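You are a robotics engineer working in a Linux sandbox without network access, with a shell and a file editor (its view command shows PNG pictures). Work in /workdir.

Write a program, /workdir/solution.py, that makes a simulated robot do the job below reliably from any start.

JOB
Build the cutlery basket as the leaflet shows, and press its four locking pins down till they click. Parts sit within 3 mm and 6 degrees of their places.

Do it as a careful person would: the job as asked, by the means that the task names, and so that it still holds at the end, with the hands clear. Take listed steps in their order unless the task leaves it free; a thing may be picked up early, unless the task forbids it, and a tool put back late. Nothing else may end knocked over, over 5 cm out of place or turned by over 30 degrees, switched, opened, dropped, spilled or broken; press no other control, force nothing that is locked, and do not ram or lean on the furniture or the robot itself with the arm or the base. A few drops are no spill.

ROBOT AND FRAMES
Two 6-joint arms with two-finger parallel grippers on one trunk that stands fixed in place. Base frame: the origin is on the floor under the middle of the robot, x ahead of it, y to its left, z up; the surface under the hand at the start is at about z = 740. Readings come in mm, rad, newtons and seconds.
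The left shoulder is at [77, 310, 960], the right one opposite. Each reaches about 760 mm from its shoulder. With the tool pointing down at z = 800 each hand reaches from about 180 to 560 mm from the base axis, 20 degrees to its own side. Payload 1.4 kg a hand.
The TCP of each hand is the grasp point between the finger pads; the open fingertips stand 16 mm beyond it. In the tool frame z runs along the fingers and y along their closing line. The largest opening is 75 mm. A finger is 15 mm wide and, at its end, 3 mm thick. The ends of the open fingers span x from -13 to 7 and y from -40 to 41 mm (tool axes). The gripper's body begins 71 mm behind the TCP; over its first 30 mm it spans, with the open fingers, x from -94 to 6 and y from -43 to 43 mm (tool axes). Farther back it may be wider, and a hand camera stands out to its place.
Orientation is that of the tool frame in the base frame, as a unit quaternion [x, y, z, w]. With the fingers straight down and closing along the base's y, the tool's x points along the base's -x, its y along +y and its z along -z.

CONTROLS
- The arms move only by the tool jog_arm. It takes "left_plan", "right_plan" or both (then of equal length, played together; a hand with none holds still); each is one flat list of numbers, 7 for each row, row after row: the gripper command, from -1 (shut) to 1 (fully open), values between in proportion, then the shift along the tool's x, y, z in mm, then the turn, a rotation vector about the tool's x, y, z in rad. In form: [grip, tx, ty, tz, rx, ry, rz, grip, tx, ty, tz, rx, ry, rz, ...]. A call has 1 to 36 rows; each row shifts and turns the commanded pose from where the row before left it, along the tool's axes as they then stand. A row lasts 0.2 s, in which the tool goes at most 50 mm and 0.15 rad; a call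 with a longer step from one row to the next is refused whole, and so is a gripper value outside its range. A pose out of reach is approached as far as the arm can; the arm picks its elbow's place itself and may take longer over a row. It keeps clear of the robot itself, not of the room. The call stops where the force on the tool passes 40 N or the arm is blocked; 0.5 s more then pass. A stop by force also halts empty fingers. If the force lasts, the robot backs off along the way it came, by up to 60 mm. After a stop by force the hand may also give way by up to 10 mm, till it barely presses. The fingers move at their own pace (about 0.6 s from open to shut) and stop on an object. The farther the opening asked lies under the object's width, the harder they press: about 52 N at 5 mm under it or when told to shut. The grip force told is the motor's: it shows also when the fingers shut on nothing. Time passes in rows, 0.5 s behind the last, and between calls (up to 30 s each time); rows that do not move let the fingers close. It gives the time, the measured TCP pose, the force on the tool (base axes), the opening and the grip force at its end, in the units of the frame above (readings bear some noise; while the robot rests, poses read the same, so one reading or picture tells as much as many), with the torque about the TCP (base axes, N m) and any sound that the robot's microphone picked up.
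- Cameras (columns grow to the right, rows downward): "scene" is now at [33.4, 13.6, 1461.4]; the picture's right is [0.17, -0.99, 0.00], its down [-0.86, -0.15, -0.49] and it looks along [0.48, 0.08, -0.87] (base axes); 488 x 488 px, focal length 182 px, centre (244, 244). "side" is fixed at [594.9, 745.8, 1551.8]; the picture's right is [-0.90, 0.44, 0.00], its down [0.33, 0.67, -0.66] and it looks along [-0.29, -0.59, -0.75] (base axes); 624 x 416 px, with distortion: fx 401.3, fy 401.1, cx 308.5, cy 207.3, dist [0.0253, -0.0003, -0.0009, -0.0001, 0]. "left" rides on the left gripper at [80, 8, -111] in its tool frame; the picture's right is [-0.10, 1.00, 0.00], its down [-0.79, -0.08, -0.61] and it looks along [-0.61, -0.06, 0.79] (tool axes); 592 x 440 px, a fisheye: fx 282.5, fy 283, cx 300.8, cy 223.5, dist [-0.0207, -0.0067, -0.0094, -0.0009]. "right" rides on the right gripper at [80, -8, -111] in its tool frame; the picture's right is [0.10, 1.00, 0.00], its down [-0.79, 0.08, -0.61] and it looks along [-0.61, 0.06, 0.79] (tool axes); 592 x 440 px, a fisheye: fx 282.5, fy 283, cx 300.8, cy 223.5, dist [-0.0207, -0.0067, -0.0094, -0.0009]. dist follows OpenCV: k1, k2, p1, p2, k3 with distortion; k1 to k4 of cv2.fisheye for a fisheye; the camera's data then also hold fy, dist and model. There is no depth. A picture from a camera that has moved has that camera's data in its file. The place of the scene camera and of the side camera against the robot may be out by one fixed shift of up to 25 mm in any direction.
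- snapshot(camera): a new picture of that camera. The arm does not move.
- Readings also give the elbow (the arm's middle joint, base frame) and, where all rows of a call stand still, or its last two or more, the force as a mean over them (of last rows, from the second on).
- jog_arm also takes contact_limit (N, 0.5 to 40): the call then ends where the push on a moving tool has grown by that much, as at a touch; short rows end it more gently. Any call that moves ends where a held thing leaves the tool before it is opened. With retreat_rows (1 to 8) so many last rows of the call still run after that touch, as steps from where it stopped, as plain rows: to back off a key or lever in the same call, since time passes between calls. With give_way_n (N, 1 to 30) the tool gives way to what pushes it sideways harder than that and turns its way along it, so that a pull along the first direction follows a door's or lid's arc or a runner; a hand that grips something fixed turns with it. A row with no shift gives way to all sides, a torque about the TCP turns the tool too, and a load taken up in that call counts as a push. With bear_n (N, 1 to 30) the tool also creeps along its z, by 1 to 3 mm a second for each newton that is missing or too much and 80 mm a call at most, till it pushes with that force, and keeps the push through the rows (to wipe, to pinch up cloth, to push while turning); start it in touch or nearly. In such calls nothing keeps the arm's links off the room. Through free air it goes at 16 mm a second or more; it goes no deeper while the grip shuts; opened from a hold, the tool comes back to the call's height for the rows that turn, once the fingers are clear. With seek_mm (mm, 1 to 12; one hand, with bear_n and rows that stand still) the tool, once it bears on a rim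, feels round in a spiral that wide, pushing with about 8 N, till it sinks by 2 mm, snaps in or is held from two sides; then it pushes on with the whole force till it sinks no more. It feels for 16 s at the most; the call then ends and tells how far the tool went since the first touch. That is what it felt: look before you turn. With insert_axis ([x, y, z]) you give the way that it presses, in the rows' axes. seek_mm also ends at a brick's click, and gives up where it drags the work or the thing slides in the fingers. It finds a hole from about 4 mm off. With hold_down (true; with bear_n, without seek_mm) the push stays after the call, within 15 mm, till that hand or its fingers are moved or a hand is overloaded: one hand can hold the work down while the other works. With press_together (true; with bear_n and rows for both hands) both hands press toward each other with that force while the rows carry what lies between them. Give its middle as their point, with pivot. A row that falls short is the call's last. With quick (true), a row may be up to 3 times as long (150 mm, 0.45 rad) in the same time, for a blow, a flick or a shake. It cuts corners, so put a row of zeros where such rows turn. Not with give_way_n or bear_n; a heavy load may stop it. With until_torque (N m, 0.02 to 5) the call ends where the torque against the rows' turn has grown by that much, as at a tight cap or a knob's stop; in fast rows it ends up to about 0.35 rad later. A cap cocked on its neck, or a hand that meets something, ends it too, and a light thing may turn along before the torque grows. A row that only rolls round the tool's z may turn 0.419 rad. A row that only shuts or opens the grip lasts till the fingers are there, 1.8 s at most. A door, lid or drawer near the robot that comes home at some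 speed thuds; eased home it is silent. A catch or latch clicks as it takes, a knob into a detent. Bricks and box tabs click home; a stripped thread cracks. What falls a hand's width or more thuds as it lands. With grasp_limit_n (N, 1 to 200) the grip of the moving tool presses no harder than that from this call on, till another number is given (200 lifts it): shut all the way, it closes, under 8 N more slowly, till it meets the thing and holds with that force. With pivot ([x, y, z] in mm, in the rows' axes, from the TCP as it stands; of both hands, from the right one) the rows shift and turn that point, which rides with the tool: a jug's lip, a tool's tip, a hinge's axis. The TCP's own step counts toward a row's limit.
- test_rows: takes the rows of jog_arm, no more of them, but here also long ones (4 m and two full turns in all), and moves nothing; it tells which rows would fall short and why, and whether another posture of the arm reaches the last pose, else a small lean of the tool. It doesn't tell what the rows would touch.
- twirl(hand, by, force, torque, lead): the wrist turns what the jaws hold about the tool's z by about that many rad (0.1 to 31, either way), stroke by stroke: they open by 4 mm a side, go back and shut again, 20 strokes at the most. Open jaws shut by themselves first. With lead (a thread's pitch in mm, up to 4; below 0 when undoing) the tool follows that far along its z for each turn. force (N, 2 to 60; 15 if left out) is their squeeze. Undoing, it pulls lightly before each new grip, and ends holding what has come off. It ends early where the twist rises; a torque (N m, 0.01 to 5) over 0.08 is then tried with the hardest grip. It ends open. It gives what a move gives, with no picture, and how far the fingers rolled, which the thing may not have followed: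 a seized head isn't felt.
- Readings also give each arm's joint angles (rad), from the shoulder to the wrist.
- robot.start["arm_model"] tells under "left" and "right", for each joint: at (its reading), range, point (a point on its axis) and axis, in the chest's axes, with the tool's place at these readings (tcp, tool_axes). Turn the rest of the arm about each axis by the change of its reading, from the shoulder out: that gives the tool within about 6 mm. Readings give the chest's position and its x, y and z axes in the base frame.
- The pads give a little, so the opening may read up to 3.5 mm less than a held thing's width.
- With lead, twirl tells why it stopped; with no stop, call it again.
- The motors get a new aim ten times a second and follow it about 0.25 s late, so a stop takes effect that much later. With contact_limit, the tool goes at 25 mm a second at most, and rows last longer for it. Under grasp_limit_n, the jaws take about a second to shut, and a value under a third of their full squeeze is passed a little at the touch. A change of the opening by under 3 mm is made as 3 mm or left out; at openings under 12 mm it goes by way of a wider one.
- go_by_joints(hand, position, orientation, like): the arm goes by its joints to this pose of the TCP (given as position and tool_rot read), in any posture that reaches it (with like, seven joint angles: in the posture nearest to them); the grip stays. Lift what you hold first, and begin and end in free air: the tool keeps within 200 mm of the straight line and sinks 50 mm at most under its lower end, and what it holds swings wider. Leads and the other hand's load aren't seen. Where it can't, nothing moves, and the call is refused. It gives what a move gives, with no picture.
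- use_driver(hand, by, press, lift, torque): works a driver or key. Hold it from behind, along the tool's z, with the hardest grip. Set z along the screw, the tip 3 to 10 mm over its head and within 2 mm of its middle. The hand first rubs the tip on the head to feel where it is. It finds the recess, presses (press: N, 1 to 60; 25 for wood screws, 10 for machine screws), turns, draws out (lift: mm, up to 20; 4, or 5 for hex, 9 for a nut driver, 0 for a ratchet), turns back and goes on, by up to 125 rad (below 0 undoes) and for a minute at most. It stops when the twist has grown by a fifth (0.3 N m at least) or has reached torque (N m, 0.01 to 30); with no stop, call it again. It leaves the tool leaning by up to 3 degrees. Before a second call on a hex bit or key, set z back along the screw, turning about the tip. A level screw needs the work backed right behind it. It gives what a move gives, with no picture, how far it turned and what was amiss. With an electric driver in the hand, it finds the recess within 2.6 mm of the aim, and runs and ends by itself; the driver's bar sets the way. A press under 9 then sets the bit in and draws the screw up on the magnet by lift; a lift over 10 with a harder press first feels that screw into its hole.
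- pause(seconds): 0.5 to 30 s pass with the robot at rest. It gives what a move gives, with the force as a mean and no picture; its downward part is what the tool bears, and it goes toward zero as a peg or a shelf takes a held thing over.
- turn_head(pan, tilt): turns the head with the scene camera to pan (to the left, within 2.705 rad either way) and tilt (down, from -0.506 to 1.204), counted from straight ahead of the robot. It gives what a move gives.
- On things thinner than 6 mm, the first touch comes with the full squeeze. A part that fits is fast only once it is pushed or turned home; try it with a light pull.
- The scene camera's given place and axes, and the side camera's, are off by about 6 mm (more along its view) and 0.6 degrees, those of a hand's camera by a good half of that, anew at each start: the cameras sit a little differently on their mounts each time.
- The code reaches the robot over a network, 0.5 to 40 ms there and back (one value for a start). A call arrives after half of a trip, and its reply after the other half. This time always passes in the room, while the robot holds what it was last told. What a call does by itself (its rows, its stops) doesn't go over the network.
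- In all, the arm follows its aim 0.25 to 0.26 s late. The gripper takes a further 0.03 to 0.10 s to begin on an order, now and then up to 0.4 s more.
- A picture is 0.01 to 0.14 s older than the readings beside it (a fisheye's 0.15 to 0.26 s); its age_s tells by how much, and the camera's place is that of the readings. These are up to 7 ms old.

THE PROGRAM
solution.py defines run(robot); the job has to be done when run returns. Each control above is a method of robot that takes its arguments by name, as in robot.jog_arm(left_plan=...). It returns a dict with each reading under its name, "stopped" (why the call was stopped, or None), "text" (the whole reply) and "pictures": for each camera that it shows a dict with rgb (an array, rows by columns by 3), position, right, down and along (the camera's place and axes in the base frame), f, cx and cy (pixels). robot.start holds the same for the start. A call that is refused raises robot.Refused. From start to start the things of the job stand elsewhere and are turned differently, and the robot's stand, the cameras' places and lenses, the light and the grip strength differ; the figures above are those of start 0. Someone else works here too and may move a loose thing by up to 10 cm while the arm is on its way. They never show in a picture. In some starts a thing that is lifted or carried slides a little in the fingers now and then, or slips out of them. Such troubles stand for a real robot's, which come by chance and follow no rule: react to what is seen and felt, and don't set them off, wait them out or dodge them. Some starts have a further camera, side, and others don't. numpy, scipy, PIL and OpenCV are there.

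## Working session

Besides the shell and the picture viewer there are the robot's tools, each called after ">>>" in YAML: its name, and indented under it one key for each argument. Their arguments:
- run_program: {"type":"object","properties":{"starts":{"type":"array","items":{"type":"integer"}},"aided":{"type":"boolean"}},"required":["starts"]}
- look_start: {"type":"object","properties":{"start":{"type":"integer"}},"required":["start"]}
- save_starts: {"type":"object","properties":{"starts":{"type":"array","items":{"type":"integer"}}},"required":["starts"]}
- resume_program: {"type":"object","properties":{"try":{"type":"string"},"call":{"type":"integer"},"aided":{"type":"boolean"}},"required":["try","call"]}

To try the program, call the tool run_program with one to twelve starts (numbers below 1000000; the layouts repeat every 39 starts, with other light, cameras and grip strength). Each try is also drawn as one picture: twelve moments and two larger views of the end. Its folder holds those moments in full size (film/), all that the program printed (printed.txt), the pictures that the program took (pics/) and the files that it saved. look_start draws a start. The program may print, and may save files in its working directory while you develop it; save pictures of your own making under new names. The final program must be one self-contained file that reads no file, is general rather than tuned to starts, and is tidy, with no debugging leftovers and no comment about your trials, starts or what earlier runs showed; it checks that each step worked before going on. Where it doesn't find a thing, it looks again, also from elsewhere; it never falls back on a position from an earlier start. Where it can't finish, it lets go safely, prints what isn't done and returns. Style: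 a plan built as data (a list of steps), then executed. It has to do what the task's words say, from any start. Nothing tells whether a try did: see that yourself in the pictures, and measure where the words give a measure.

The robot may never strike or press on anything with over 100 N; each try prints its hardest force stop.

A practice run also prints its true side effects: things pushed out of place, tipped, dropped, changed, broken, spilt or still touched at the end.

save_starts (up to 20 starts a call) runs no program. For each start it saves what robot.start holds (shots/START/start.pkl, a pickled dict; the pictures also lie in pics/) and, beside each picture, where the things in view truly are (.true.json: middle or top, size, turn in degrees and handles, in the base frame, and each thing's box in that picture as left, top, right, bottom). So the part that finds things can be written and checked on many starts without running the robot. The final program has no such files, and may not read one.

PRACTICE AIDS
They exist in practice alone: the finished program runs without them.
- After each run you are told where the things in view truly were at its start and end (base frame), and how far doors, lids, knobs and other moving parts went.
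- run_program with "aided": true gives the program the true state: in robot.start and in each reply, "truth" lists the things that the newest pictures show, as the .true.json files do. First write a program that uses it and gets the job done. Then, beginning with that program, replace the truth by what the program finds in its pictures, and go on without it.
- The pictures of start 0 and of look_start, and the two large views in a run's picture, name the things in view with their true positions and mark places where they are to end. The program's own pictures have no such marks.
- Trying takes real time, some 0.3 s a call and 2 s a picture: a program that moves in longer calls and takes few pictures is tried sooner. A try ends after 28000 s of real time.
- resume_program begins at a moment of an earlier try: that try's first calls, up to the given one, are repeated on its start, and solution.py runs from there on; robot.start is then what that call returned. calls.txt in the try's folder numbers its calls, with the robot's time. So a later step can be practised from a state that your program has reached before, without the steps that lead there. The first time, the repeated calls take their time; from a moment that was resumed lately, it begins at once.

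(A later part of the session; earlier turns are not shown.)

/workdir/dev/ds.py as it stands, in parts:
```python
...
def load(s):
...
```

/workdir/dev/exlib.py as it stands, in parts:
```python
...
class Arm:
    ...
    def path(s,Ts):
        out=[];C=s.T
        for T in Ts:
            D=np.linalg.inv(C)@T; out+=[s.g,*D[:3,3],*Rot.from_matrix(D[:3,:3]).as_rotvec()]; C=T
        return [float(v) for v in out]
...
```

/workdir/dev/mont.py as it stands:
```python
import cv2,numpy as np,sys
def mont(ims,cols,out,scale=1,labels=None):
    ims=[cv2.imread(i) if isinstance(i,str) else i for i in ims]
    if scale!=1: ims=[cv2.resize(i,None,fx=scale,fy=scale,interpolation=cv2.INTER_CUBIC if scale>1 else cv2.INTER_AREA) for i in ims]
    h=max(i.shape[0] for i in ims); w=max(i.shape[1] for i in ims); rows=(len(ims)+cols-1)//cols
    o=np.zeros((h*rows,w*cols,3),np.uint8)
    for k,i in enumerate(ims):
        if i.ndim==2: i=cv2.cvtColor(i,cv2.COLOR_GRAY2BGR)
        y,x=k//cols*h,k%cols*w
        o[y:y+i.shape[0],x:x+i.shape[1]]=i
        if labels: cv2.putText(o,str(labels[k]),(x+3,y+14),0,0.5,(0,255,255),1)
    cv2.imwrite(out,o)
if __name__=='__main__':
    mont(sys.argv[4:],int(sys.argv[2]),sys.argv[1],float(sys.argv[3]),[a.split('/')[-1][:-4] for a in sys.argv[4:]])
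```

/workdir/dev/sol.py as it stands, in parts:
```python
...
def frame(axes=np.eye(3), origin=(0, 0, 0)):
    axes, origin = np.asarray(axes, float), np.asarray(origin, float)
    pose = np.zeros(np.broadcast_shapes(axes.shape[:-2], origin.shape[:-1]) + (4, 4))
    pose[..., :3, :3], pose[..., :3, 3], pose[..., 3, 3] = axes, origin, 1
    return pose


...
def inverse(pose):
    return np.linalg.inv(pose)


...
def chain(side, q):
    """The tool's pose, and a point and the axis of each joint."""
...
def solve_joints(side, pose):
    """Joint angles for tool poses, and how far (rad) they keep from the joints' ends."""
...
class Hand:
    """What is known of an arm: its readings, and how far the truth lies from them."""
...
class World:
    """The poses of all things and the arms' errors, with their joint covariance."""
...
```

```bash
cd /workdir/runs; sed -n '/TAKE basket/,$p' 014_start38/log.txt | cut -c1-200 | sed 's/  */ /g' | head -150
```

```text
[41|26] TAKE basket right at [385.6 -84.2 740. ] tool z [0.0, 0.0, -1.0] grip [-134. 3. 58.] 36 q [ 0.2 0.7 1.6 0.9 1.6 -0. ]
[58|30] v8 r ba:324/0.73(1.8) le:33/0.94(2.6)
[60|31] run 0 [ 1.3 -1. 1.1] lag [ 4 22 7 -7 8 -13] err [-5 1 -7 5 -4 -4] run [ 12 30 34 -64 20 -20]
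[61|33] v9 r ba:215/0.70
[64|34] run 0 [-1.2 0.7 1. ] lag [ 8 18 8 -5 11 -9] err [ 4 -4 3 2 4 4] run [ 12 30 34 -64 20 -20]
[65|36] v10 r ba:222/0.70
[67|37] run 0 [-0.4 -0.2 -0.9] lag [ 9 17 14 -11 14 -8] err [ 1 -2 7 -7 3 2] run [ 12 30 34 -64 20 -20]
[68|39] v11 r ba:221/0.70
[72|40] run 22 [-1.4 -0.3 -1.1] lag [ 9 17 14 -11 14 -8] err [ 0 1 5 -1 1 2] run [ 12 30 34 -64 20 -20]
[73|42] v12 r ba:180/0.62
[75|43] grip 0 10.6 59.6
[80|47] v13 r ba*:167/0.52(2.6) ra:207/0.90(2.7) lo:31/0.84(2.4)
[84|49] grip 36 35.7 0.0
[86|52] v14 r ba:331/0.73(2.4)
[86|52] TAKE long divider left at [406.4 223.9 744. ] tool z [0.26, 0.02, -0.97] grip [-4.5 0. 69. ] 24 q [0.2 0.4 2. 0.4 1.6 0.3]
[96|56] v15 l ba:154/0.60(1.4) diT:30/0.67(1.8) le:70/0.94(2.7)
[98|57] run 0 [ 1.8 -0.5 1.4] lag [ -8 20 12 -14 -12 8] err [ 1 -2 -3 -3 0 -3] run [-12 36 39 -76 -20 20]
[99|59] v16 l ba:147/0.60(1.9)
[102|60] run 0 [ 0.5 -0.4 1.4] lag [ -9 16 12 -15 -13 8] err [ 0 -4 0 0 -2 1] run [-12 37 39 -76 -20 20]
[102|62] v17 l ba:141/0.61
[107|63] run 22 [ 0.7 -1.5 0.5] lag [ -9 16 12 -15 -13 8] err [ 5 2 -6 4 3 -1] run [-12 37 39 -76 -20 20]
[108|65] v18 l ba:131/0.61
[109|66] grip 0 3.4 58.7
[111|67] FIT long divider seat [365.3 -39.3 744.3]
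[118|70] v19 l ba:280/0.72 lo*:37/0.90 le:84/0.82(2.3)
[118|70] rel [ 2.8 1.5 97.2] [ 2.8 1.1 99.9] inhand [11.9 -2.8 67.8] true-est [ 1.6 -0.2 0.5] tilt 1
[124|73] v20 r ba:115/0.57(1.5) lo*:99/0.76 sh:51/0.40! sh:41/0.11! sh:40/0.13!
[124|73] rel [ 2.8 -0.1 100.8] [ 2.8 0.2 97.2] inhand [12.7 -2.7 67.4] true-est [ 0.3 -0.3 0. ] tilt 1
[127|74] run 0 [ 1.5 -0.6 -0.5] [ 1.4 -0.6 0.1] lag [ -9 20 7 -14 -14 -10] err [-2 4 -5 0 -2 -3] run [-12 20 61 -73 -20 -20]
[128|76] v21 l ba:258/0.79(1.4) lo*:36/0.93
[128|76] rel [-0.1 3.4 72.5] [-0.1 4.5 72.1] inhand [12.5 -2.8 67.4] true-est [ 1.8 -0.9 0.7] tilt 2
[129|78] v22 r ba:54/0.64 lo*:101/0.71 sh:50/0.40! sh:41/0.11! sh:40/0.11!
[129|78] rel [-0.3 2.3 72.3] [-0.3 2.7 72.4] inhand [12.3 -2.8 67.4] true-est [ 0.3 -0.7 0.6] tilt 2
[131|79] run 0 [0.6 0.1 0. ] [ 0.4 0.1 -1.3] lag [ -8 24 2 -11 -10 -10] err [ 1 5 -6 4 4 0] run [-12 20 62 -73 -20 -20]
[132|81] v23 l ba:258/0.78 lo*:36/0.89
[132|81] rel [ 0.3 1.5 72. ] [ 0.3 1.8 72.9] inhand [12.1 -2.8 67.4] true-est [ 1.4 -0.4 0.6] tilt 2
[133|83] v24 r ba:55/0.66 lo*:101/0.72 sh:50/0.39! sh:40/0.11! sh:40/0.12!
[133|83] rel [ 0.5 0.3 71.9] [ 0.5 0.2 72.9] inhand [12.1 -2.8 67.3] true-est [ 0. -0.6 0.6] tilt 2
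[137|84] run 10 [ 1.5 -0.2 0.8] [ 1.3 -0.2 1.6] lag [ -8 24 2 -11 -10 -10] err [ 0 -6 6 -7 4 -1] run [-12 20 59 -72 -20 -20]
[138|85] push 3 [362.9 -37.6 788.8] F [-1.2 -0.1 0.2]
[139|87] v25 l ba:239/0.78 lo*:36/0.90
[139|87] rel [ 1.4 3.4 46.4] [ 1.4 3.8 43. ] inhand [11.9 -3. 67.3] true-est [ 1.7 -0.9 0.3] tilt 1
[140|89] v26 r ba:51/0.72 lo*:97/0.57 sh:50/0.38! sh:40/0.12! sh:40/0.10!
[140|89] rel [ 1.2 2.4 46.3] [ 1.3 2.8 42.7] inhand [11.8 -2.9 67.3] true-est [ 0.7 -0.7 0.5] tilt 1
[144|91] push 6 [363.9 -38.4 743.3] F [-0.1 -1.4 9.9]
[145|93] v27 l ba:168/0.77(1.4) lo*:22/0.89
[145|93] rel [0.2 2.1 0.8] [0.2 2.3 0.2] inhand [11.7 -2.9 67.4] true-est [ 1.6 -0.2 0.5] tilt 1
[146|94] push 0 [364.5 -39.6 745.8] F [ 0.9 -0.6 7.3]
[149|95] grip 24 24.3 0.1
[152|98] v28 l ba:208/0.78(1.8)
[152|98] rel [-0.1 0.7 3.2] [-0.1 0.9 1.8] inhand true-est [ 1.2 0.3 -1.5] tilt 0
[153|100] v29 r ba:196/0.58 sh:50/0.37! sh:40/0.12! sh:40/0.11!
[153|100] rel [0.1 0.5 1.1] [0.1 0.9 1.9] inhand true-est [ 1.1 -0.3 -0.5] tilt 0
[153|100] TAKE long divider left at [410.6 178.4 744.5] tool z [0.26, 0.02, -0.97] grip [-4.5 0. 69. ] 24 q [0.3 0.5 1.9 0.5 1.7 0.4]
[164|104] v30 l ba:181/0.65(2.0) lo:34/0.97(1.9)
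[166|105] run 0 [-1.4 -0.1 0. ] lag [ -9 23 6 -10 -14 10] err [-1 -3 4 1 -4 2] run [-12 35 39 -74 -20 20]
[167|107] v31 l ba:170/0.67
[170|108] run 0 [ 0.3 -0.7 1.1] lag [ -8 17 10 -15 -14 10] err [ 2 -6 5 -6 1 0] run [-12 35 39 -74 -20 20]
[170|110] v32 l ba:173/0.67
[175|111] run 22 [-0.8 0.2 -2.3] lag [ -8 17 10 -15 -14 10] err [ 2 5 2 -4 3 -1] run [-12 35 39 -74 -20 20]
[176|113] v33 l ba:163/0.68
[177|114] grip 0 3.4 59.2
[179|115] FIT long divider seat [298.6 -39.4 744.1]
[186|118] v34 l ba:268/0.81(3.0) lo*:27/0.92
[186|118] rel [ 0.1 0.1 98.9] [ 0.1 0.8 98.8] inhand [14.6 0.2 70. ] true-est [ 0.9 -0.1 0.2] tilt 0
[201|119] TEXT right hand out of reach, approached as far as the arm can: row 30 (row 30: the arm would meet the robot's body; short by 20.0 mm and 0.105 rad)
[201|119] TEXT the right forearm leant on something, up to 5 N
[203|122] v35 r ba:230/0.46(1.5) lo*:79/0.89(1.7)
[203|122] rel [-3. -0.4 99.1] [ -3. 0.6 100.6] inhand [13.8 0.1 69.7] true-est [ 0.6 0.9 -0.8] tilt 0
[205|123] run 0 [ 2.1 -1.2 -0.3] [ 3.3 -1.2 0.9] lag [-12 20 4 -17 -15 -11] err [-4 4 -6 -2 -1 0] run [-12 20 57 -73 -20 -20]
[206|125] v36 l ba:245/0.80(1.5) lo*:27/0.74
[206|125] rel [ 0.4 3.4 72.3] [ 0.4 5.6 71.7] inhand [13.7 0.3 69.6] true-est [ 0.9 0.7 -1. ] tilt 1
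[207|127] v37 r ba:264/0.51 lo*:77/0.73 sh:39/0.31!
[207|127] rel [ 0.3 2.8 72.4] [ 0.3 5.5 71.3] inhand [13.6 0.3 69.5] true-est [ 0.5 1. -0.8] tilt 1
[210|128] run 0 [-1.9 1.5 -0.6] [-2.5 1.4 -2.4] lag [ -8 19 13 -18 -10 -10] err [ 5 -3 9 -3 5 2] run [-12 20 57 -73 -20 -20]
[211|129] TEXT the right forearm leant on something, up to 4 N
[211|130] v38 l ba:253/0.82 lo*:26/0.85
[211|130] rel [-0.7 -1.3 71.9] [-0.7 -1.5 73.7] inhand [13.6 0.2 69.5] true-est [ 0.9 0.5 -0.8] tilt 0
[212|132] v39 r ba:266/0.52 lo*:79/0.81 sh:40/0.29!
[212|132] rel [-1.1 -1.6 71.9] [-1.1 -1.8 72.6] inhand [13.6 0.2 69.5] true-est [ 0.5 1.1 -0.2] tilt 0
[215|133] run 0 [ 0.3 -0.9 -0.4] [ 0.4 -0.9 0.3] lag [ -9 20 13 -19 -12 -9] err [-1 1 -2 -1 -2 0] run [-12 20 57 -73 -20 -20]
[217|134] run 0 [ 0.8 -1.8 2.1] [ 1.1 -1.8 3.2] lag [-10 21 0 -10 -15 -9] err [ -1 2 -13 9 -3 1] run [-12 20 57 -73 -20 -20]
[220|135] run 10 [-0.4 1.6 -1.6] [ 0.2 1.6 -1.8] lag [-10 21 0 -10 -15 -9] err [ -1 -4 14 -11 3 1] run [-12 20 55 -72 -20 -20]
[222|136] push 3 [298.5 -40. 795.7] F [-0.7 -0.5 0.3]
[223|138] v40 l ba:234/0.82 lo*:27/0.83
[223|138] rel [ 0. 0.4 52.1] [ 0. 0.4 51.4] inhand [13.5 0.3 69.5] true-est [ 0.4 0.2 -0.7] tilt 1
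[224|140] v41 r ba:259/0.52 lo*:75/0.87 sh:39/0.32! sh:40/0.37!
[224|140] rel [-0.3 -0.1 52. ] [-0.3 0.2 50.6] inhand [13.5 0.2 69.5] true-est [ 0. 0.6 -0.3] tilt 1
[227|142] push 6 [298.1 -42.3 744.8] F [ 0.9 0.8 11.1]
[228|144] v42 l ba:197/0.78(2.0) lo*:28/0.84
[228|144] rel [-1.6 -0.4 0.9] [-1.6 -0.7 2.1] inhand [13.3 0.3 69.7] true-est [ 0.7 0.6 -0.5] tilt 0
[230|145] push 0 [300.1 -42. 746.3] F [-0.7 1.3 6.3]
[233|146] grip 24 24.3 0.0
[235|149] v43 l ba:213/0.81(1.9)
[235|149] rel [-2.1 0.3 3.4] [-2.1 0.3 1.1] inhand true-est [ 1. 1.5 -1.2] tilt 0
[236|151] v44 r ba:255/0.54 sh:46/0.39!
[236|151] rel [-1.9 -0.1 2.2] [-1.9 0. 1.5] inhand true-est [ 0.8 1.1 -0.8] tilt 0
[236|151] TAKE short divider left at [403.9 268.2 744. ] tool z [0.26, 0.02, -0.96] grip [ 7.5 0. 69. ] 24 q [0.1 0.4 2. 0.4 1.6 0.2]
[239|152] TEXT right hand out of reach, approached as far as the arm can: row 3 (row 3: joint 4 at its end (1 is at the shoulder); short by 13.0 mm and 0.035 rad)
[246|156] v45 l ba:114/0.70(2.5)
[249|157] run 0 [-2.7 -0.2 -1.5] lag [ -9 20 8 -11 -15 9] err [ 0 -2 9 -1 -2 -2] run [-12 37 39 -76 -20 20]
[250|159] v46 l ba:95/0.68
[252|160] run 0 [ 0.1 -0.4 -0.3] lag [ -9 20 9 -14 -15 8] err [ 1 0 2 -3 -1 -2] run [-12 37 39 -76 -20 20]
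[253|162] v47 l ba:99/0.69
[258|163] run 22 [-0.4 0.2 -0.8] lag [ -9 20 9 -14 -15 8] err [-1 0 4 -4 -1 -1] run [-12 37 39 -76 -20 20]
[258|165] v48 l ba:84/0.71
[260|166] grip 0 3.0 59.2
[262|167] TEXT stopped in row 7 (left hand): the held thing left the tool; the commanded pose is now the measured one
[262|167] Traceback (most recent call last):
 File "solution.py", line 1885, in run
 for i in range(n): J.install(k,i)
 ~~~~~~~~~^^^^^
 File "solution.py", line 1810, in install
 self.transfer(spare[0], seat)
 ~~~~~~~~~~~~~^^^^^^^^^^^^^^^^
 File "solution.py", line 1684, in transfer
 self.take(arm, thing, grip, gap)
 ~~~~~~~~~^^^^^^^^^^^^^^^^^^^^^^^
 File "solution.py", line 1832, in g
 r=f(s,*a,**k)
 File "solution.py", line 1591, in take
 self.lift(arm, thing, way.lift)
 ~~~~~~~~~^^^^^^^^^^^^^^^^^^^^^^
 File "solution.py", line 1599, in lift
 arm.glide(paths[(np.minimum(gaps, 12) - 0.1 * norm(shifts)).argmax()], 20)
 ~~~~~~~~~^^^^^^^^^^^^^^^^^^^^^^^^^^^^^^^^^^^^^^^^^^^^^^^^^^^^^^^^^^^^^^^^^
 File "solution.py", line 1228, in glide
 self.play(aims)
 ~~~~~~~~~^^^^^^
 File "solution.py", line 1205, in play
 raise Trouble(f"the {self.side} arm was stopped: {self.reply['stopped']}")
<run_path>.Trouble: the left arm was stopped: stopped in row 7 (left hand): the held thing left the tool; the commanded pose is now the measured one
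```

```bash
cd /workdir/runs; head -60 011_start0/printed.txt | cut -c1-150; grep -c . 014_start77/log.txt; grep -n "TEXT\|TAKE\|FIT\|PRESS" 014_start77/log.txt | cut -c1-170
```

```text
back [  0.    0.3 -79.8  79.4   0.    0. ]
back [-12.   20.  -79.8  79.4 -20.  -20. ] 6.848389727552784
jump [  6.4 -24.1  13.1 -19.6  12.5   9.5]
[[ 2.9  0.5  0.5  0.7 -1.2  0.4 -0. ]
 [ 0.5  0.7 -0.6 -1.2  0.2  0.1 -0.2]
 [ 1.2  1.1  0.3 -0.  -0.5 -0.5 -0.1]]
3rows [  6.9 -25.   17.1 -16.7  12.2   8.3]
[[ 1.8 -0.  -0.5  0.4 -1.5  0.6 -0. ]
 [ 0.1 -0.6 -0.4 -0.2 -0.4 -0.3  0.8]
 [ 0.8  0.9 -0.1 -0.4  0.2 -0.2 -0.4]]
6rows [  9.  -22.5  15.9 -17.2  13.5  12.6]
[[ 1.5 -0.4 -0.5  0.2 -0.4  0.5  0.3]
 [ 0.4 -0.3 -0.3 -0.2 -0.6  0.3  0.8]
 [ 0.8 -0.2 -0.1 -0.4  0.1 -0.1 -0.1]]
ease [  5.7 -25.   19.  -15.9   9.3   7.2]
[[ 1.8 -0.9 -0.3 -0.3 -0.7  0.1 -0.6]
 [-1.2  0.9 -0.4  0.4  1.1 -0.1 -0.8]
 [ 0.4  0.1 -0.7  0.4 -0.6  1.1 -0.4]]
back [   0.    23.3 -120.5   97.2    0.     0. ]
back [  12.    23.3 -120.5   97.2   20.   -20. ] 0.30505944974254084
jump [ -8.5 -25.5   8.2 -17.9 -14.6  12.3]
[[ 2.5  1.3 -0.2  0.7  1.3  0.7 -2. ]
 [ 1.4  1.4  0.5  1.2 -0.2  0.3 -1.7]
 [ 5.8  1.7 -1.5  1.1  0.3  0.7 -4.2]]
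3rows [ -7.3 -26.   13.6 -16.2 -11.4   7.1]
[[ 3.1 -0.6 -0.8  0.4 -0.2  0.3 -1.4]
 [ 2.3 -0.2  1.  -1.5 -1.7  0.3  0.1]
 [ 4.6  0.1 -1.5  0.2 -2.1  2.4 -1.6]]
6rows [ -8.4 -18.9   0.1  -5.8 -12.3  10.4]
[[ 0.9  0.2 -0.1  0.5 -0.7  0.5  0.8]
 [ 1.1  1.  -0.8  0.5 -1.2 -0.   0.4]
 [ 1.4  2.1 -1.1  2.3 -2.2  1.9  0. ]]
ease [ -9.7 -22.5  11.3 -12.6 -13.3  11.3]
[[ 1.1 -0.5  0.1  0.2  1.1 -0.3 -0.8]
 [ 0.6 -0.2  0.7 -1.1  0.1  0.4 -0. ]
 [ 2.7 -0.2  1.1  1.   0.2 -0.3 -3.1]]
back [  0.   -7.2 -72.7  79.8   0.    0. ]
back [ 12.  -20.  -72.7  79.8  20.   20. ] 4.508820357657861
jump [ -5.3  12.2   7.9 -12.6 -12.5  -8. ]
[[ 1.1  1.9  0.8  1.6 -0.3 -0.6 -0.9]
 [ 1.7 -1.6  0.1 -0.   0.5 -1.6  2.5]
 [ 4.2  1.6 -0.5 -0.6  0.3  1.9 -1.7]]
3rows [-10.4  16.    9.8  -8.9 -13.9  -8.3]
[[ 0.8  0.6 -2.9  0.5  1.3  0.3  0.5]
 [ 0.2  0.6  0.2  0.6  0.4 -1.5 -0.5]
 [ 2.2  2.2 -2.5 -0.3  2.   0.1 -0.3]]
6rows [ -7.7  14.4  10.4  -6.5 -12.3  -3. ]
[[ 1.  -1.  -0.2 -0.5 -0.   0.8 -0.1]
 [ 0.4 -0.   0.5  0.3 -0.9 -0.3  0. ]
 [ 3.5 -0.8 -0.3  0.3 -0.5  1.  -0.5]]
ease [ -4.1  13.6  13.5  -9.9 -13.7  -0. ]
[[-0.4  1.   0.6 -0.1 -0.2 -0.3 -0. ]
 [-0.2  0.8  0.1  0.5  1.  -0.1  0.5]
 [ 3.6 -0.9 -0.3 -0.5  0.3  0.2 -0.2]]
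0.04902960362805492
0.16212546044307297
0.6315938519762787
0.053750494137368876
0.18711836248913766
0.5716952977267512
632
8:[41|26] TAKE basket right at [384.4 -85.7 740. ] tool z [0.0, -0.0, -1.0] grip [-134.    3.   58.] 36 q [ 0.2  0.7  1.6  0.8  1.6 -0. ]
18:[79|46] TAKE long divider left at [405.9 222.6 744. ] tool z [0.26, 0.02, -0.97] grip [-4.5  0.  69. ] 24 q [0.2 0.4 2.  0.4 1.6 0.3]
27:[104|61] FIT long divider seat [368.9 -38.3 744.2]
57:[145|94] TAKE long divider left at [409.7 177.7 744.3] tool z [0.26, 0.02, -0.97] grip [-4.5  0.  69. ] 24 q [0.3 0.5 1.9 0.5 1.7 0.4]
64:[168|106] FIT long divider seat [302.5 -38.7 744. ]
94:[209|139] TAKE short divider left at [403.  267.3 744.5] tool z [0.0, -0.0, -1.0] grip [-15.   0.  70.] 24 q [0.1 0.5 1.8 0.8 1.6 0.2]
101:[232|151] FIT short divider seat [337.   27.9 744.1]
131:[271|184] TAKE short divider left at [400.7 311.9 744.4] tool z [0.0, -0.01, -1.0] grip [-15.   0.  70.] 24 q [-0.1  0.5  1.8  0.8  1.6  0. ]
138:[292|196] FIT short divider seat [337.  -39.4 744. ]
169:[334|230] TAKE short divider left at [398.4 356.7 744.4] tool z [0.26, 0.01, -0.96] grip [ 7.5  0.  69. ] 24 q [-0.2  0.4  2.   0.4  1.5 -0.1]
176:[355|242] FIT short divider seat [ 337.3 -106.5  744.1]
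206:[394|275] TAKE post right at [ 298.7 -408.7  784.5] tool z [0.11, -0.49, -0.86] grip [-0.9  3.5 10.2] 42 q [-0.2  0.2  2.5  0.3  2.   1. ]
215:[424|290] FIT post seat [428.9  85.3 833.5]
245:[464|323] TAKE post right at [ 347.7 -409.4  784.5] tool z [0.06, -0.26, -0.96] grip [-0.9  3.3 11.2] 42 q [-0.3  0.4  2.2  0.5  1.8  1. ]
254:[494|338] FIT post seat [ 427.7 -167.5  833.2]
284:[534|371] TAKE post right at [ 397.2 -410.1  785.6] tool z [0.07, -0.27, -0.96] grip [-0.9  3.3 11.2] 42 q [-0.3  0.5  2.   0.6  1.8  1. ]
295:[568|389] FIT post seat [247.4  85.1 833.6]
325:[610|422] TAKE post right at [ 448.1 -410.   785.9] tool z [0.01, -0.01, -1.0] grip [-2.1 -2.1 12. ] 42 q [-0.2  0.8  1.5  0.9  1.6 -0.9]
334:[639|437] FIT post seat [ 246.1 -166.6  833.4]
365:[680|471] TAKE rail right at [ 371.7 -436.   744. ] tool z [-0.0, -0.0, -1.0] grip [-3.  97.2 18. ] 32 q [-0.1  0.7  1.9  0.6  1.6 -0.1]
374:[706|486] FIT rail seat [336.8 -40.6 856.7]
406:[750|521] TAKE pin right at [ 295.7 -462.6  749.8] tool z [0.46, 0.09, -0.88] grip [-5.4 -1.4 93.7] 40 q [-0.7  0.   2.4  0.4  1.2 -0.9]
415:[777|536] FIT pin seat [428.7  84.3 800.5]
445:[817|569] TAKE pin right at [ 346.3 -463.6  748.9] tool z [0.29, -0.17, -0.94] grip [-4.2  2.4 94.6] 40 q [-0.5  0.2  2.1  0.5  1.6  0. ]
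454:[845|584] FIT pin seat [ 426.3 -168.3  800.3]
484:[885|617] TAKE pin right at [ 396.  -464.9  749.2] tool z [0.32, -0.12, -0.94] grip [-4.7  1.3 94.6] 40 q [-0.4  0.4  2.   0.5  1.6 -0.1]
493:[912|632] FIT pin seat [247.   85.2 800.2]
523:[953|665] TAKE pin right at [ 444.4 -466.   749.4] tool z [0.17, -0.05, -0.98] grip [-3.9  1.  95.4] 40 q [-0.4  0.7  1.5  0.9  1.6 -0.1]
532:[981|680] FIT pin seat [ 244.2 -167.2  799.8]
535:[995|684]   TEXT left hand out of reach, approached as far as the arm can: row 27 (row 27: the arm would meet the robot's body; short by 26.0 mm and 0.07 rad)
565:[1030|716] PRESS pin [429.4  82.9 913.2] 30
580:[1064|733] PRESS pin [ 434.7 -166.7  920.9] 30
581:[1065|734]   TEXT left hand out of reach, approached as far as the arm can: row 4 (row 4: joint 4 at its end (1 is at the shoulder); short by 13.0 mm and 0.017 rad)
591:[1086|745]   TEXT heard: snap
597:[1092|750] PRESS pin [245.9  84.2 906.9] 30
598:[1097|752]   TEXT left hand out of reach, approached as far as the arm can: row 1 (row 1: joint 4 at its end (1 is at the shoulder); short by 20.0 mm and 0.087 rad)
602:[1100|756]   TEXT left hand out of reach, approached as far as the arm can: row 1 (row 1: joint 4 at its end (1 is at the shoulder); short by 9.0 mm and 0.035 rad)
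604:[1101|757]   TEXT left hand out of reach, approached as far as the arm can: row 1 (row 1: joint 4 at its end (1 is at the shoulder); short by 28.0 mm and 0.07 rad)
606:[1102|758]   TEXT left hand out of reach, approached as far as the arm can: row 1 (row 1: joint 4 at its end (1 is at the shoulder); short by 24.0 mm and 0.035 rad)
613:[1113|764]   TEXT left hand out of reach, approached as far as the arm can: row 1 (row 1: joint 4 at its end (1 is at the shoulder); short by 37.0 mm and 0.052 rad)
617:[1116|767] PRESS pin [ 244.6 -168.2  904.5] 30
618:[1117|768]   TEXT left hand out of reach, approached as far as the arm can: row 2 (row 2: joint 4 at its end (1 is at the shoulder); short by 21.0 mm and 0.052 rad)
```

```bash
cd /workdir/runs; sed -n '215,244p;374,444p;565,632p' 014_start77/log.txt | grep -v " v[0-9]* [lr] " | sed 's/  */ /g; s/ lag .*//; s/inhand//' | cut -c1-150; grep " v[0-9]* [lr] " 014_start77/log.txt | sed -n '95,100p;150,172p;208,230p' | cut -c1-150
```

```text
[424|290] FIT post seat [428.9 85.3 833.5]
[432|293] rel [-1.3 3.5 51.6] [ 1.2 -1.3]  [1.7 0.1 9.7] true-est [-0.8 1.3 -1.8] tilt 1
[437|296] rel [-0.5 3.9 51.7] [ 1. -1.3]  [1.8 0.1 9.5] true-est [-0.5 1.5 -1. ] tilt 1
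[440|297] run 0 [ 0.5 -0.2 -3.3]
[441|299] rel [ 0.4 1. 21.8] [0. 0.4]  [1.8 0.1 9.5] true-est [-0.3 1.2 -1.1] tilt 1
[442|301] rel [ 0.7 1.3 21.4] [0. 0.3]  [1.9 0.1 9.4] true-est [-1.1 0.9 -1.7] tilt 1
[444|302] run 0 [ 0.4 -0.3 -1.2]
[445|304] rel [-0.1 0.3 18.3] [0.1 0.1]  [1.9 0.1 9.4] true-est [-1.2 0.7 -1.6] tilt 1
[446|306] rel [ 0. 0.4 18.1] [ 0.1 -0. ]  [1.9 0. 9.3] true-est [-1.2 0.6 -1.5] tilt 0
[450|307] run 8 [0.5 0.2 0.3]
[452|308] push 3 [427.5 83.8 797.8] F [ 0.9 -0.4 5.6]
[452|310] rel [-0.6 0.7 0.2] [0.5 0. ]  [1.7 0.1 9.7] true-est [-1. 1. -0.6] tilt 0
[454|312] rel [-0.2 0.5 -0.3] [ 0.4 -0. ]  [1.7 0.1 9.7] true-est [-1.1 0.6 -0.1] tilt 0
[456|314] push 8 [430.5 83.4 797.8] F [0.4 2.3 8.7]
[457|316] rel [ 1. -0.4 0.1] [-0.1 0.4]  [1.6 0.1 9.7] true-est [-0.8 0.7 -0.5] tilt 1
[459|317] push 0 [430.6 86.9 800.1] F [-0.4 -0.2 0.2]
[461|318] grip 42 41.9 0.1
[463|321] rel [ 1.6 -0.8 1. ] [-1.3 1. ]  true-est [-0.8 0.9 -2.4] tilt 0
[464|323] rel [ 1.2 -0.8 1.2] [-1.2 0.8]  true-est [-0.8 1.2 -2.6] tilt 0
[706|486] FIT rail seat [336.8 -40.6 856.7]
[712|489] rel [-0.5 3.4 39.8] [-0.4 3.2 44.1]  [ -3.9 -97.3 18.6] true-est [-0.6 -0.4 0. ] tilt 1
[718|492] rel [-0.9 3.9 39.8] [-1.1 4. 43.8]  [ -2.8 -97.1 18.5] true-est [-0. 0.1 0.2] tilt 1
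[721|493] run 0 [ 2.3 -0.4 6.6] [ 2.5 -0.2 3.4]
[722|495] rel [ 0.1 2.6 12.1] [-0.1 2.9 15.2]  [ -3. -97.2 18.7] true-est [-0.2 0.1 0.3] tilt 1
[723|497] rel [ 0.3 2.5 12. ] [-0.1 3. 15.1]  [ -2.6 -97.2 18.7] true-est [-0.2 0. 0.5] tilt 1
[726|498] run 0 [-1.1 -1.4 -0. ] [-0.2 -0.8 -1.5]
[726|500] rel [ 0.6 -0.5 18.6] [ 0.2 0.1 19.6]  [ -2.7 -97.2 18.8] true-est [-0.1 0.7 0.9] tilt 0
[728|502] rel [ 1.1 -0.8 18.2] [ 0.5 0.1 19.4]  [ -2.5 -97.2 18.8] true-est [-0.2 0.3 0.2] tilt 0
[730|503] run 0 [0.9 2.2 0.3] [-0.5 1.3 1. ]
[733|504] run 0 [0.1 0.8 0.5] [0.3 0.9 1.6]
[736|505] run 8 [-0.5 -0.4 -1. ] [-0.8 -0.6 -1.4]
[737|506] push 3 [335.3 -41. 856.6] F [ 1. -0.2 0.9]
[738|508] rel [-0.7 1.3 0.8] [-0.1 0.4 -0.1]  [ -2.7 -97.2 19.2] true-est [-0. 1.5 0.6] tilt 1
[739|510] rel [-0.3 1.2 1. ] [ 0.2 0.5 -0.4]  [ -2.5 -97.2 19. ] true-est [-0. 1.1 0.7] tilt 1
[742|512] push 6 [337.3 -40.8 853.8] F [1.7 0.5 4.9]
[743|514] rel [ 0.4 -0. -2.5] [ 0.4 0. -1.8]  [ -2.6 -97.2 19.1] true-est [0.1 0.7 1.1] tilt 0
[745|515] push 0 [338.3 -40.2 855.2] F [-0.5 1.8 -1.4]
[746|516] grip 32 32.0 0.0
[749|519] rel [ 1.2 -0.2 -1.9] [ 1.1 -0.1 -2.6]  true-est [ 0. -0. 1.3] tilt 0
[750|521] rel [ 0.6 -0. -1.5] [ 0.5 0.1 -1.6]  true-est [0.2 0.5 0.5] tilt 0
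[750|521] TAKE pin right at [ 295.7 -462.6 749.8] tool z [0.46, 0.09, -0.88] grip [-5.4 -1.4 93.7] 40 q [-0.7 0. 2.4 0.4 1.2 -0.9]
[764|526] run 0 [-0.9 2.7 -1.5]
[767|529] run 0 [0.4 0. 0.3]
[773|532] run 22 [-0.8 0.4 0.1]
[775|535] grip 0 22.1 59.1
[777|536] FIT pin seat [428.7 84.3 800.5]
[784|539] rel [ -4.6 4.7 104.3] [ 2.2 -2.8]  [47.4 1. 80.7] true-est [-0.4 2.7 -0.1] tilt 0
[790|542] rel [ -2.5 3.5 105.2] [ 1.5 -2.3]  [46.5 1. 81. ] true-est [-1.2 1.3 -1. ] tilt 0
[792|543] run 0 [1.5 3. 7.4]
[793|545] rel [-3.3 1.9 67.3] [ 1.2 -0.7]  [46.4 0.7 81. ] true-est [-0.6 2.3 -1.1] tilt 1
[794|547] rel [-2.5 1.3 67. ] [ 1.1 -0.8]  [46.2 0.8 81.4] true-est [-1.2 1.6 -0.8] tilt 1
[797|548] run 0 [-0.5 0.4 -0.6]
[798|550] rel [-0.9 -0.6 75.3] [0.2 0.3]  [46. 0.6 81.4] true-est [-1.2 1.8 -0.1] tilt 3
[799|552] rel [ 0.3 -0.2 75.3] [-0.2 0.4]  [45.8 0.7 81.6] true-est [-0.8 0.9 -0.1] tilt 3
[802|553] run 9 [-0.3 -0.1 -5.3]
[804|554] push 3 [425.8 81.4 859. ] F [ 0.8 1.3 -0.6]
[804|556] rel [-3. 2.6 58.9] [ 1. -0.2]  [45.7 0.4 81.7] true-est [-1.7 1.4 -0.7] tilt 2
[806|558] rel [-2.8 2.4 58.7] [ 1. -0.3]  [45.7 0.4 81.7] true-est [-2. 1.2 -0.6] tilt 2
[810|560] push 1 [429.7 84. 813.4] F [-1.4 -1.2 7.4]
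[810|562] rel [ 0.3 -0.3 14.1] [-0.1 0.8]  [45.7 0.3 81.7] true-est [-1.8 1. -0. ] tilt 2
[812|563] push 0 [430.3 84.2 814.8] F [-2. -1.9 7.4]
[813|564] grip 40 40.0 0.0
[816|567] rel [ 0.3 -1.6 14.5] [0.3 0.5]  true-est [-2.3 0.5 -0.4] tilt 0
[817|569] rel [ 0. -1.3 14.6] [0.3 0.5]  true-est [-2. 0.9 -0.5] tilt 0
[1030|716] PRESS pin [429.4 82.9 913.2] 30
[1041|720] rel [-0.3 -0.2 6.9] [-0.2 0.4]  true-est [ 1.1 -0. 0.1] tilt 1
[1043|721] grip 0 0.0 44.2
[1045|722] run 0 [ -11.3 -92. -108.8]
[1048|723] run 0 [ -20.9 -74.4 -111.2]
[1050|724] run 3 [ -22.1 -71.1 -113. ]
[1052|725] push 7.5 [ 440.6 156.8 1009.5] F [ 0. -0.1 0.7]
[1053|726] push 15.0 [428.8 162.6 984.6] F [ 0.1 -0.7 0.5]
[1055|727] push 22.5 [420.3 163.7 966.3] F [ 0.4 -0.6 0.1]
[1056|728] push 30 [417.3 163.3 949. ] F [0.5 0.6 1.2]
[1059|729] push 0 [ 443.9 153.1 1012.2] F [-1.3 -0.9 -1.1]
[1063|731] grip 40 40.0 0.1
[1064|733] rel [-0.3 -0.2 6.9] [-0.2 0.4]  true-est [1. 0. 0.] tilt 1
[1064|733] PRESS pin [ 434.7 -166.7 920.9] 30
[1065|734] TEXT left hand out of reach, approached as far as the arm can: row 4 (row 4: joint 4 at its end (1 is at the shoulder); short by 13.0 mm an
[1070|737] rel [-0.3 -0.2 6.9] [-0.2 0.4]  true-est [1. 0. 0.] tilt 1
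[1072|738] grip 0 0.0 43.3
[1074|739] run 0 [-1.5 0.4 -3. ]
[1077|740] run 0 [-0.4 -1. -0.8]
[1080|741] run 3 [ 1. 1.1 -6.6]
[1081|742] push 7.5 [ 432.6 -168.7 927.5] F [ 0. -0.1 8.5]
[1083|743] push 15.0 [ 426. -171.8 919.8] F [ 0.7 -0.6 10.4]
[1084|744] push 22.5 [ 426.8 -171.3 907.2] F [ 2.1 -0.2 11.2]
[1086|745] TEXT heard: snap
[1086|745] push 30 [ 428.3 -170.5 886.9] F [ 2.3 0.8 11.7]
[1088|746] push 0 [ 429.7 -169.9 915.5] F [ 0.3 0.1 -1. ]
[1091|748] grip 40 40.0 0.0
[1092|750] rel [-0.3 -0.3 6.9] [-0.2 0.4]  true-est [1. 0. 0.] tilt 1
[1092|750] PRESS pin [245.9 84.2 906.9] 30
[1097|752] TEXT left hand out of reach, approached as far as the arm can: row 1 (row 1: joint 4 at its end (1 is at the shoulder); short by 20.0 mm an
[1098|754] rel [-0.3 -0.3 6.9] [-0.2 0.4]  true-est [1. 0.1 0. ] tilt 1
[1100|755] grip 0 0.0 45.0
[1100|756] TEXT left hand out of reach, approached as far as the arm can: row 1 (row 1: joint 4 at its end (1 is at the shoulder); short by 9.0 mm and
[1100|756] run 0 [-172.5 -233.6 -233.9]
[1101|757] TEXT left hand out of reach, approached as far as the arm can: row 1 (row 1: joint 4 at its end (1 is at the shoulder); short by 28.0 mm an
[1101|757] run 0 [-168.9 -231.9 -233.5]
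[1102|758] TEXT left hand out of reach, approached as far as the arm can: row 1 (row 1: joint 4 at its end (1 is at the shoulder); short by 24.0 mm an
[1102|758] run 3 [-168.8 -232. -242.5]
[1104|759] push 7.5 [ 409.2 320.8 1126.8] F [0.6 1.4 2.2]
[1106|760] push 15.0 [ 405. 323.7 1105.2] F [1.9 1.3 1.3]
[1107|761] push 22.5 [ 400.8 325.1 1088.4] F [1.3 1.1 1.4]
[1109|762] push 30 [ 396. 324.2 1075.1] F [1.5 0.7 1.3]
[1112|763] push 0 [ 410.3 316.6 1145.4] F [-1. -1.1 -1.7]
[1113|764] TEXT left hand out of reach, approached as far as the arm can: row 1 (row 1: joint 4 at its end (1 is at the shoulder); short by 37.0 mm an
[1115|765] grip 40 40.0 0.0
[1116|767] rel [-0.3 -0.3 6.9] [-0.2 0.4]  true-est [0.9 0.1 0. ] tilt 1
[1116|767] PRESS pin [ 244.6 -168.2 904.5] 30
[1117|768] TEXT left hand out of reach, approached as far as the arm can: row 2 (row 2: joint 4 at its end (1 is at the shoulder); short by 21.0 mm an
[1122|771] rel [-0.2 -0.4 6.9] [-0.1 0.5]  true-est [ 0.9 -0.1 -0. ] tilt 1
[1123|772] grip 0 0.0 45.2
[1126|773] run 0 [ 0.8 -0.1 -1. ]
[1128|774] run 0 [0.8 0.3 0.1]
[1131|775] run 3 [-0.1 0.4 -2.6]
[1132|776] push 7.5 [ 244.9 -168.4 902.9] F [ 0. -0.3 8.5]
[1134|777] push 15.0 [ 244.8 -168.2 893.7] F [ 1.1 -0.2 8.5]
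[1135|778] push 22.5 [ 245.2 -167.9 885.9] F [ 0.8 0.6 12.4]
[1137|779] push 30 [ 245.3 -167.7 885.5] F [ 1.3 -0.5 17.6]
[1139|780] push 0 [ 238.9 -171.8 891.3] F [ 0. -0.9 -0.6]
[1142|782] grip 40 40.0 0.1
[1143|784] rel [-0.1 -0.2 -0.1] [-0.1 0.4]  true-est [ 1. -0.3 -13. ] tilt 0
[454|312]   v95 l ba:95/0.60
[457|316]   v96 r ba:89/0.71(2.0) lo:22/0.13! po*:38/0.81
[463|321]   v97 r ba:96/0.74(1.9) lo:24/0.19! po:72/0.78(2.0)
[464|323]   v98 l ba:96/0.63
[479|327]   v99 r ra:291/0.89(2.2)
[482|330]   v100 r ra:287/0.87(1.5)
[718|492]   v150 l ba:290/0.72(1.3) ra*:227/0.64(1.7)
[722|495]   v151 r ba:106/0.71 ra*:117/0.66
[723|497]   v152 l ba:268/0.70 ra*:236/0.62 sh:63/0.34!
[726|500]   v153 r ba:109/0.71 ra*:117/0.66
[728|502]   v154 l ba:271/0.68 ra*:238/0.60 sh:67/0.33!
[738|508]   v155 r ba:103/0.64(1.4) ra*:117/0.72
[739|510]   v156 l ba:235/0.66 ra*:251/0.61 pi:68/0.70(1.9) sh:58/0.36!
[743|514]   v157 r ba:103/0.65 ra*:117/0.68
[749|519]   v158 r ba:111/0.61(2.0)
[750|521]   v159 l ba:254/0.65 sh:74/0.31!
[761|525]   v160 r ba:175/0.50(1.9) pi:26/0.17!
[765|528]   v161 r ba:117/0.50(1.2) ra:57/0.34! raT:202/0.82(1.7) pi:22/0.37!
[768|531]   v162 r ba:115/0.49 ra:53/0.40!
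[774|534]   v163 r ba:95/0.42
[784|539]   v164 r ba:46/0.67 pi*:68/0.58 le:74/0.89(1.9)
[790|542]   v165 l ba:162/0.60 pi*:50/0.58(2.4)
[793|545]   v166 r ba:65/0.65(1.1) pi*:62/0.50 le:72/0.92(1.7)
[794|547]   v167 l ba:162/0.60 pi*:42/0.52
[798|550]   v168 r ba:54/0.65 pi*:68/0.48
[799|552]   v169 l ba:163/0.60 pi*:48/0.64
[804|556]   v170 r ba:74/0.63 pi*:58/0.54
[806|558]   v171 l ba:162/0.60 pi*:38/0.60
[810|562]   v172 r ba:81/0.66 pi*:28/0.55
[978|678]   v208 r 
[986|683]   v209 r ba:312/0.70(1.7) pi*:64/0.61(1.2)
[997|687]   v210 l ba:149/0.62 pi:65/0.28! pi*:50/0.63
[1000|690]   v211 r ba:299/0.70 pi*:64/0.51
[1002|692]   v212 l ba:148/0.62 pi:65/0.27! pi*:48/0.52
[1005|695]   v213 r ba:298/0.70 pi*:64/0.48
[1006|697]   v214 l ba:149/0.62 pi:65/0.24! pi*:48/0.59
[1017|703]   v215 r ba:295/0.70 pi*:54/0.54
[1018|705]   v216 l ba:149/0.62 pi:65/0.27! pi*:36/0.53
[1023|709]   v217 r ba:258/0.73
[1029|714]   v218 r ba:296/0.69
[1030|716]   v219 l ba:151/0.62 pi:64/0.29! pi:30/0.78(2.3)
[1041|720]   v220 l ba:185/0.42(1.5) pi:61/0.15!
[1064|733]   v221 l ba:138/0.54(1.7) raT:292/0.77(1.6) pi:59/0.20! le:162/0.67(1.6)
[1070|737]   v222 r ba:194/0.61(1.8) pi:48/0.10!
[1092|750]   v223 r ba:264/0.67 pi:49/0.00! po:33/0.30!
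[1098|754]   v224 l raT:36/0.79(2.7) pi:56/0.10! le:178/0.74(1.7)
[1116|767]   v225 l ra:52/0.66(1.8) pi:62/0.20! le:178/0.75(1.8)
[1122|771]   v226 r ba:247/0.71
[1143|784]   v227 r ba:196/0.76
```

View /workdir/runs/014_start77/film.png

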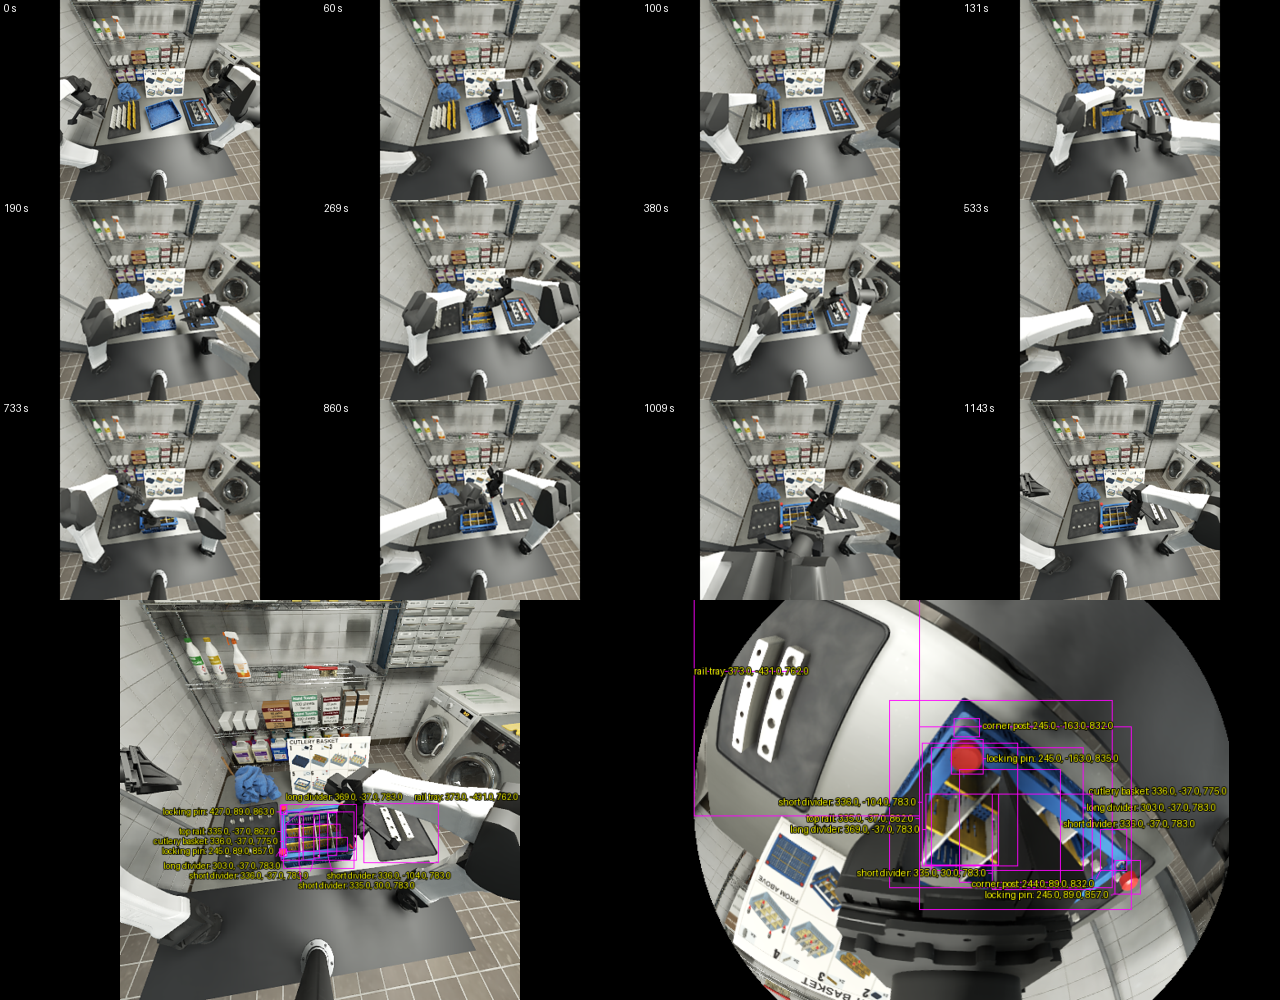

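```bash
cd /workdir/runs; ls 014_start77 | grep -v "^v" ; sed -n '684,686p' 014_start77/calls.txt | cut -c1-300; cd ../dev; python3 - <<'E'
from ds import *
import os
for d,side,calls in (('014_start38','right',(121,122,127)),('014_start77','left',(686,687,692,720))):
  for c in calls:
    f=f'/workdir/runs/{d}/pics/{c:03d}_{side}.json'
    if not os.path.exists(f): continue
    j=json.load(open(f)); P=frame(np.array([j['right'],j['down'],j['along']]).T,j['position'])
    st=pickle.load(open('/workdir/shots/38/start.pkl','rb')); H=Hand(side,World(),st); T=P@inverse(H.told_mount)
    q=solve_joints(side,T)[0]; print(d,c,q,T[:3,3],T[:3,2],P[:3,3]); print(chain(side,q)[1][2:5])
E
```

```text
calls.txt
film
film.png
log.txt
pics
printed.txt
solution.py
684 995.1 s jog_arm
685 995.8 s jog_arm
686 996.7 s jog_arm
```

```bash
cd /workdir; ls runs/014_start77/film runs/014_start38/film; python3 dev/mont.py pics/a.png 3 1 runs/014_start38/film/$(ls runs/014_start38/film | sed -n 10p) runs/014_start77/film/$(ls runs/014_start77/film | sed -n 11p) start0/pics/000_side.png
```

```text
runs/014_start38/film:
00_0s.png
01_29s.png
02_53s.png
03_72s.png
04_91s.png
05_107s.png
06_131s.png
07_149s.png
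08_175s.png
09_212s.png
10_236s.png
11_262s.png

runs/014_start77/film:
00_0s.png
01_60s.png
02_100s.png
03_131s.png
04_190s.png
05_269s.png
06_380s.png
07_533s.png
08_733s.png
09_860s.png
10_1009s.png
11_1143s.png
```

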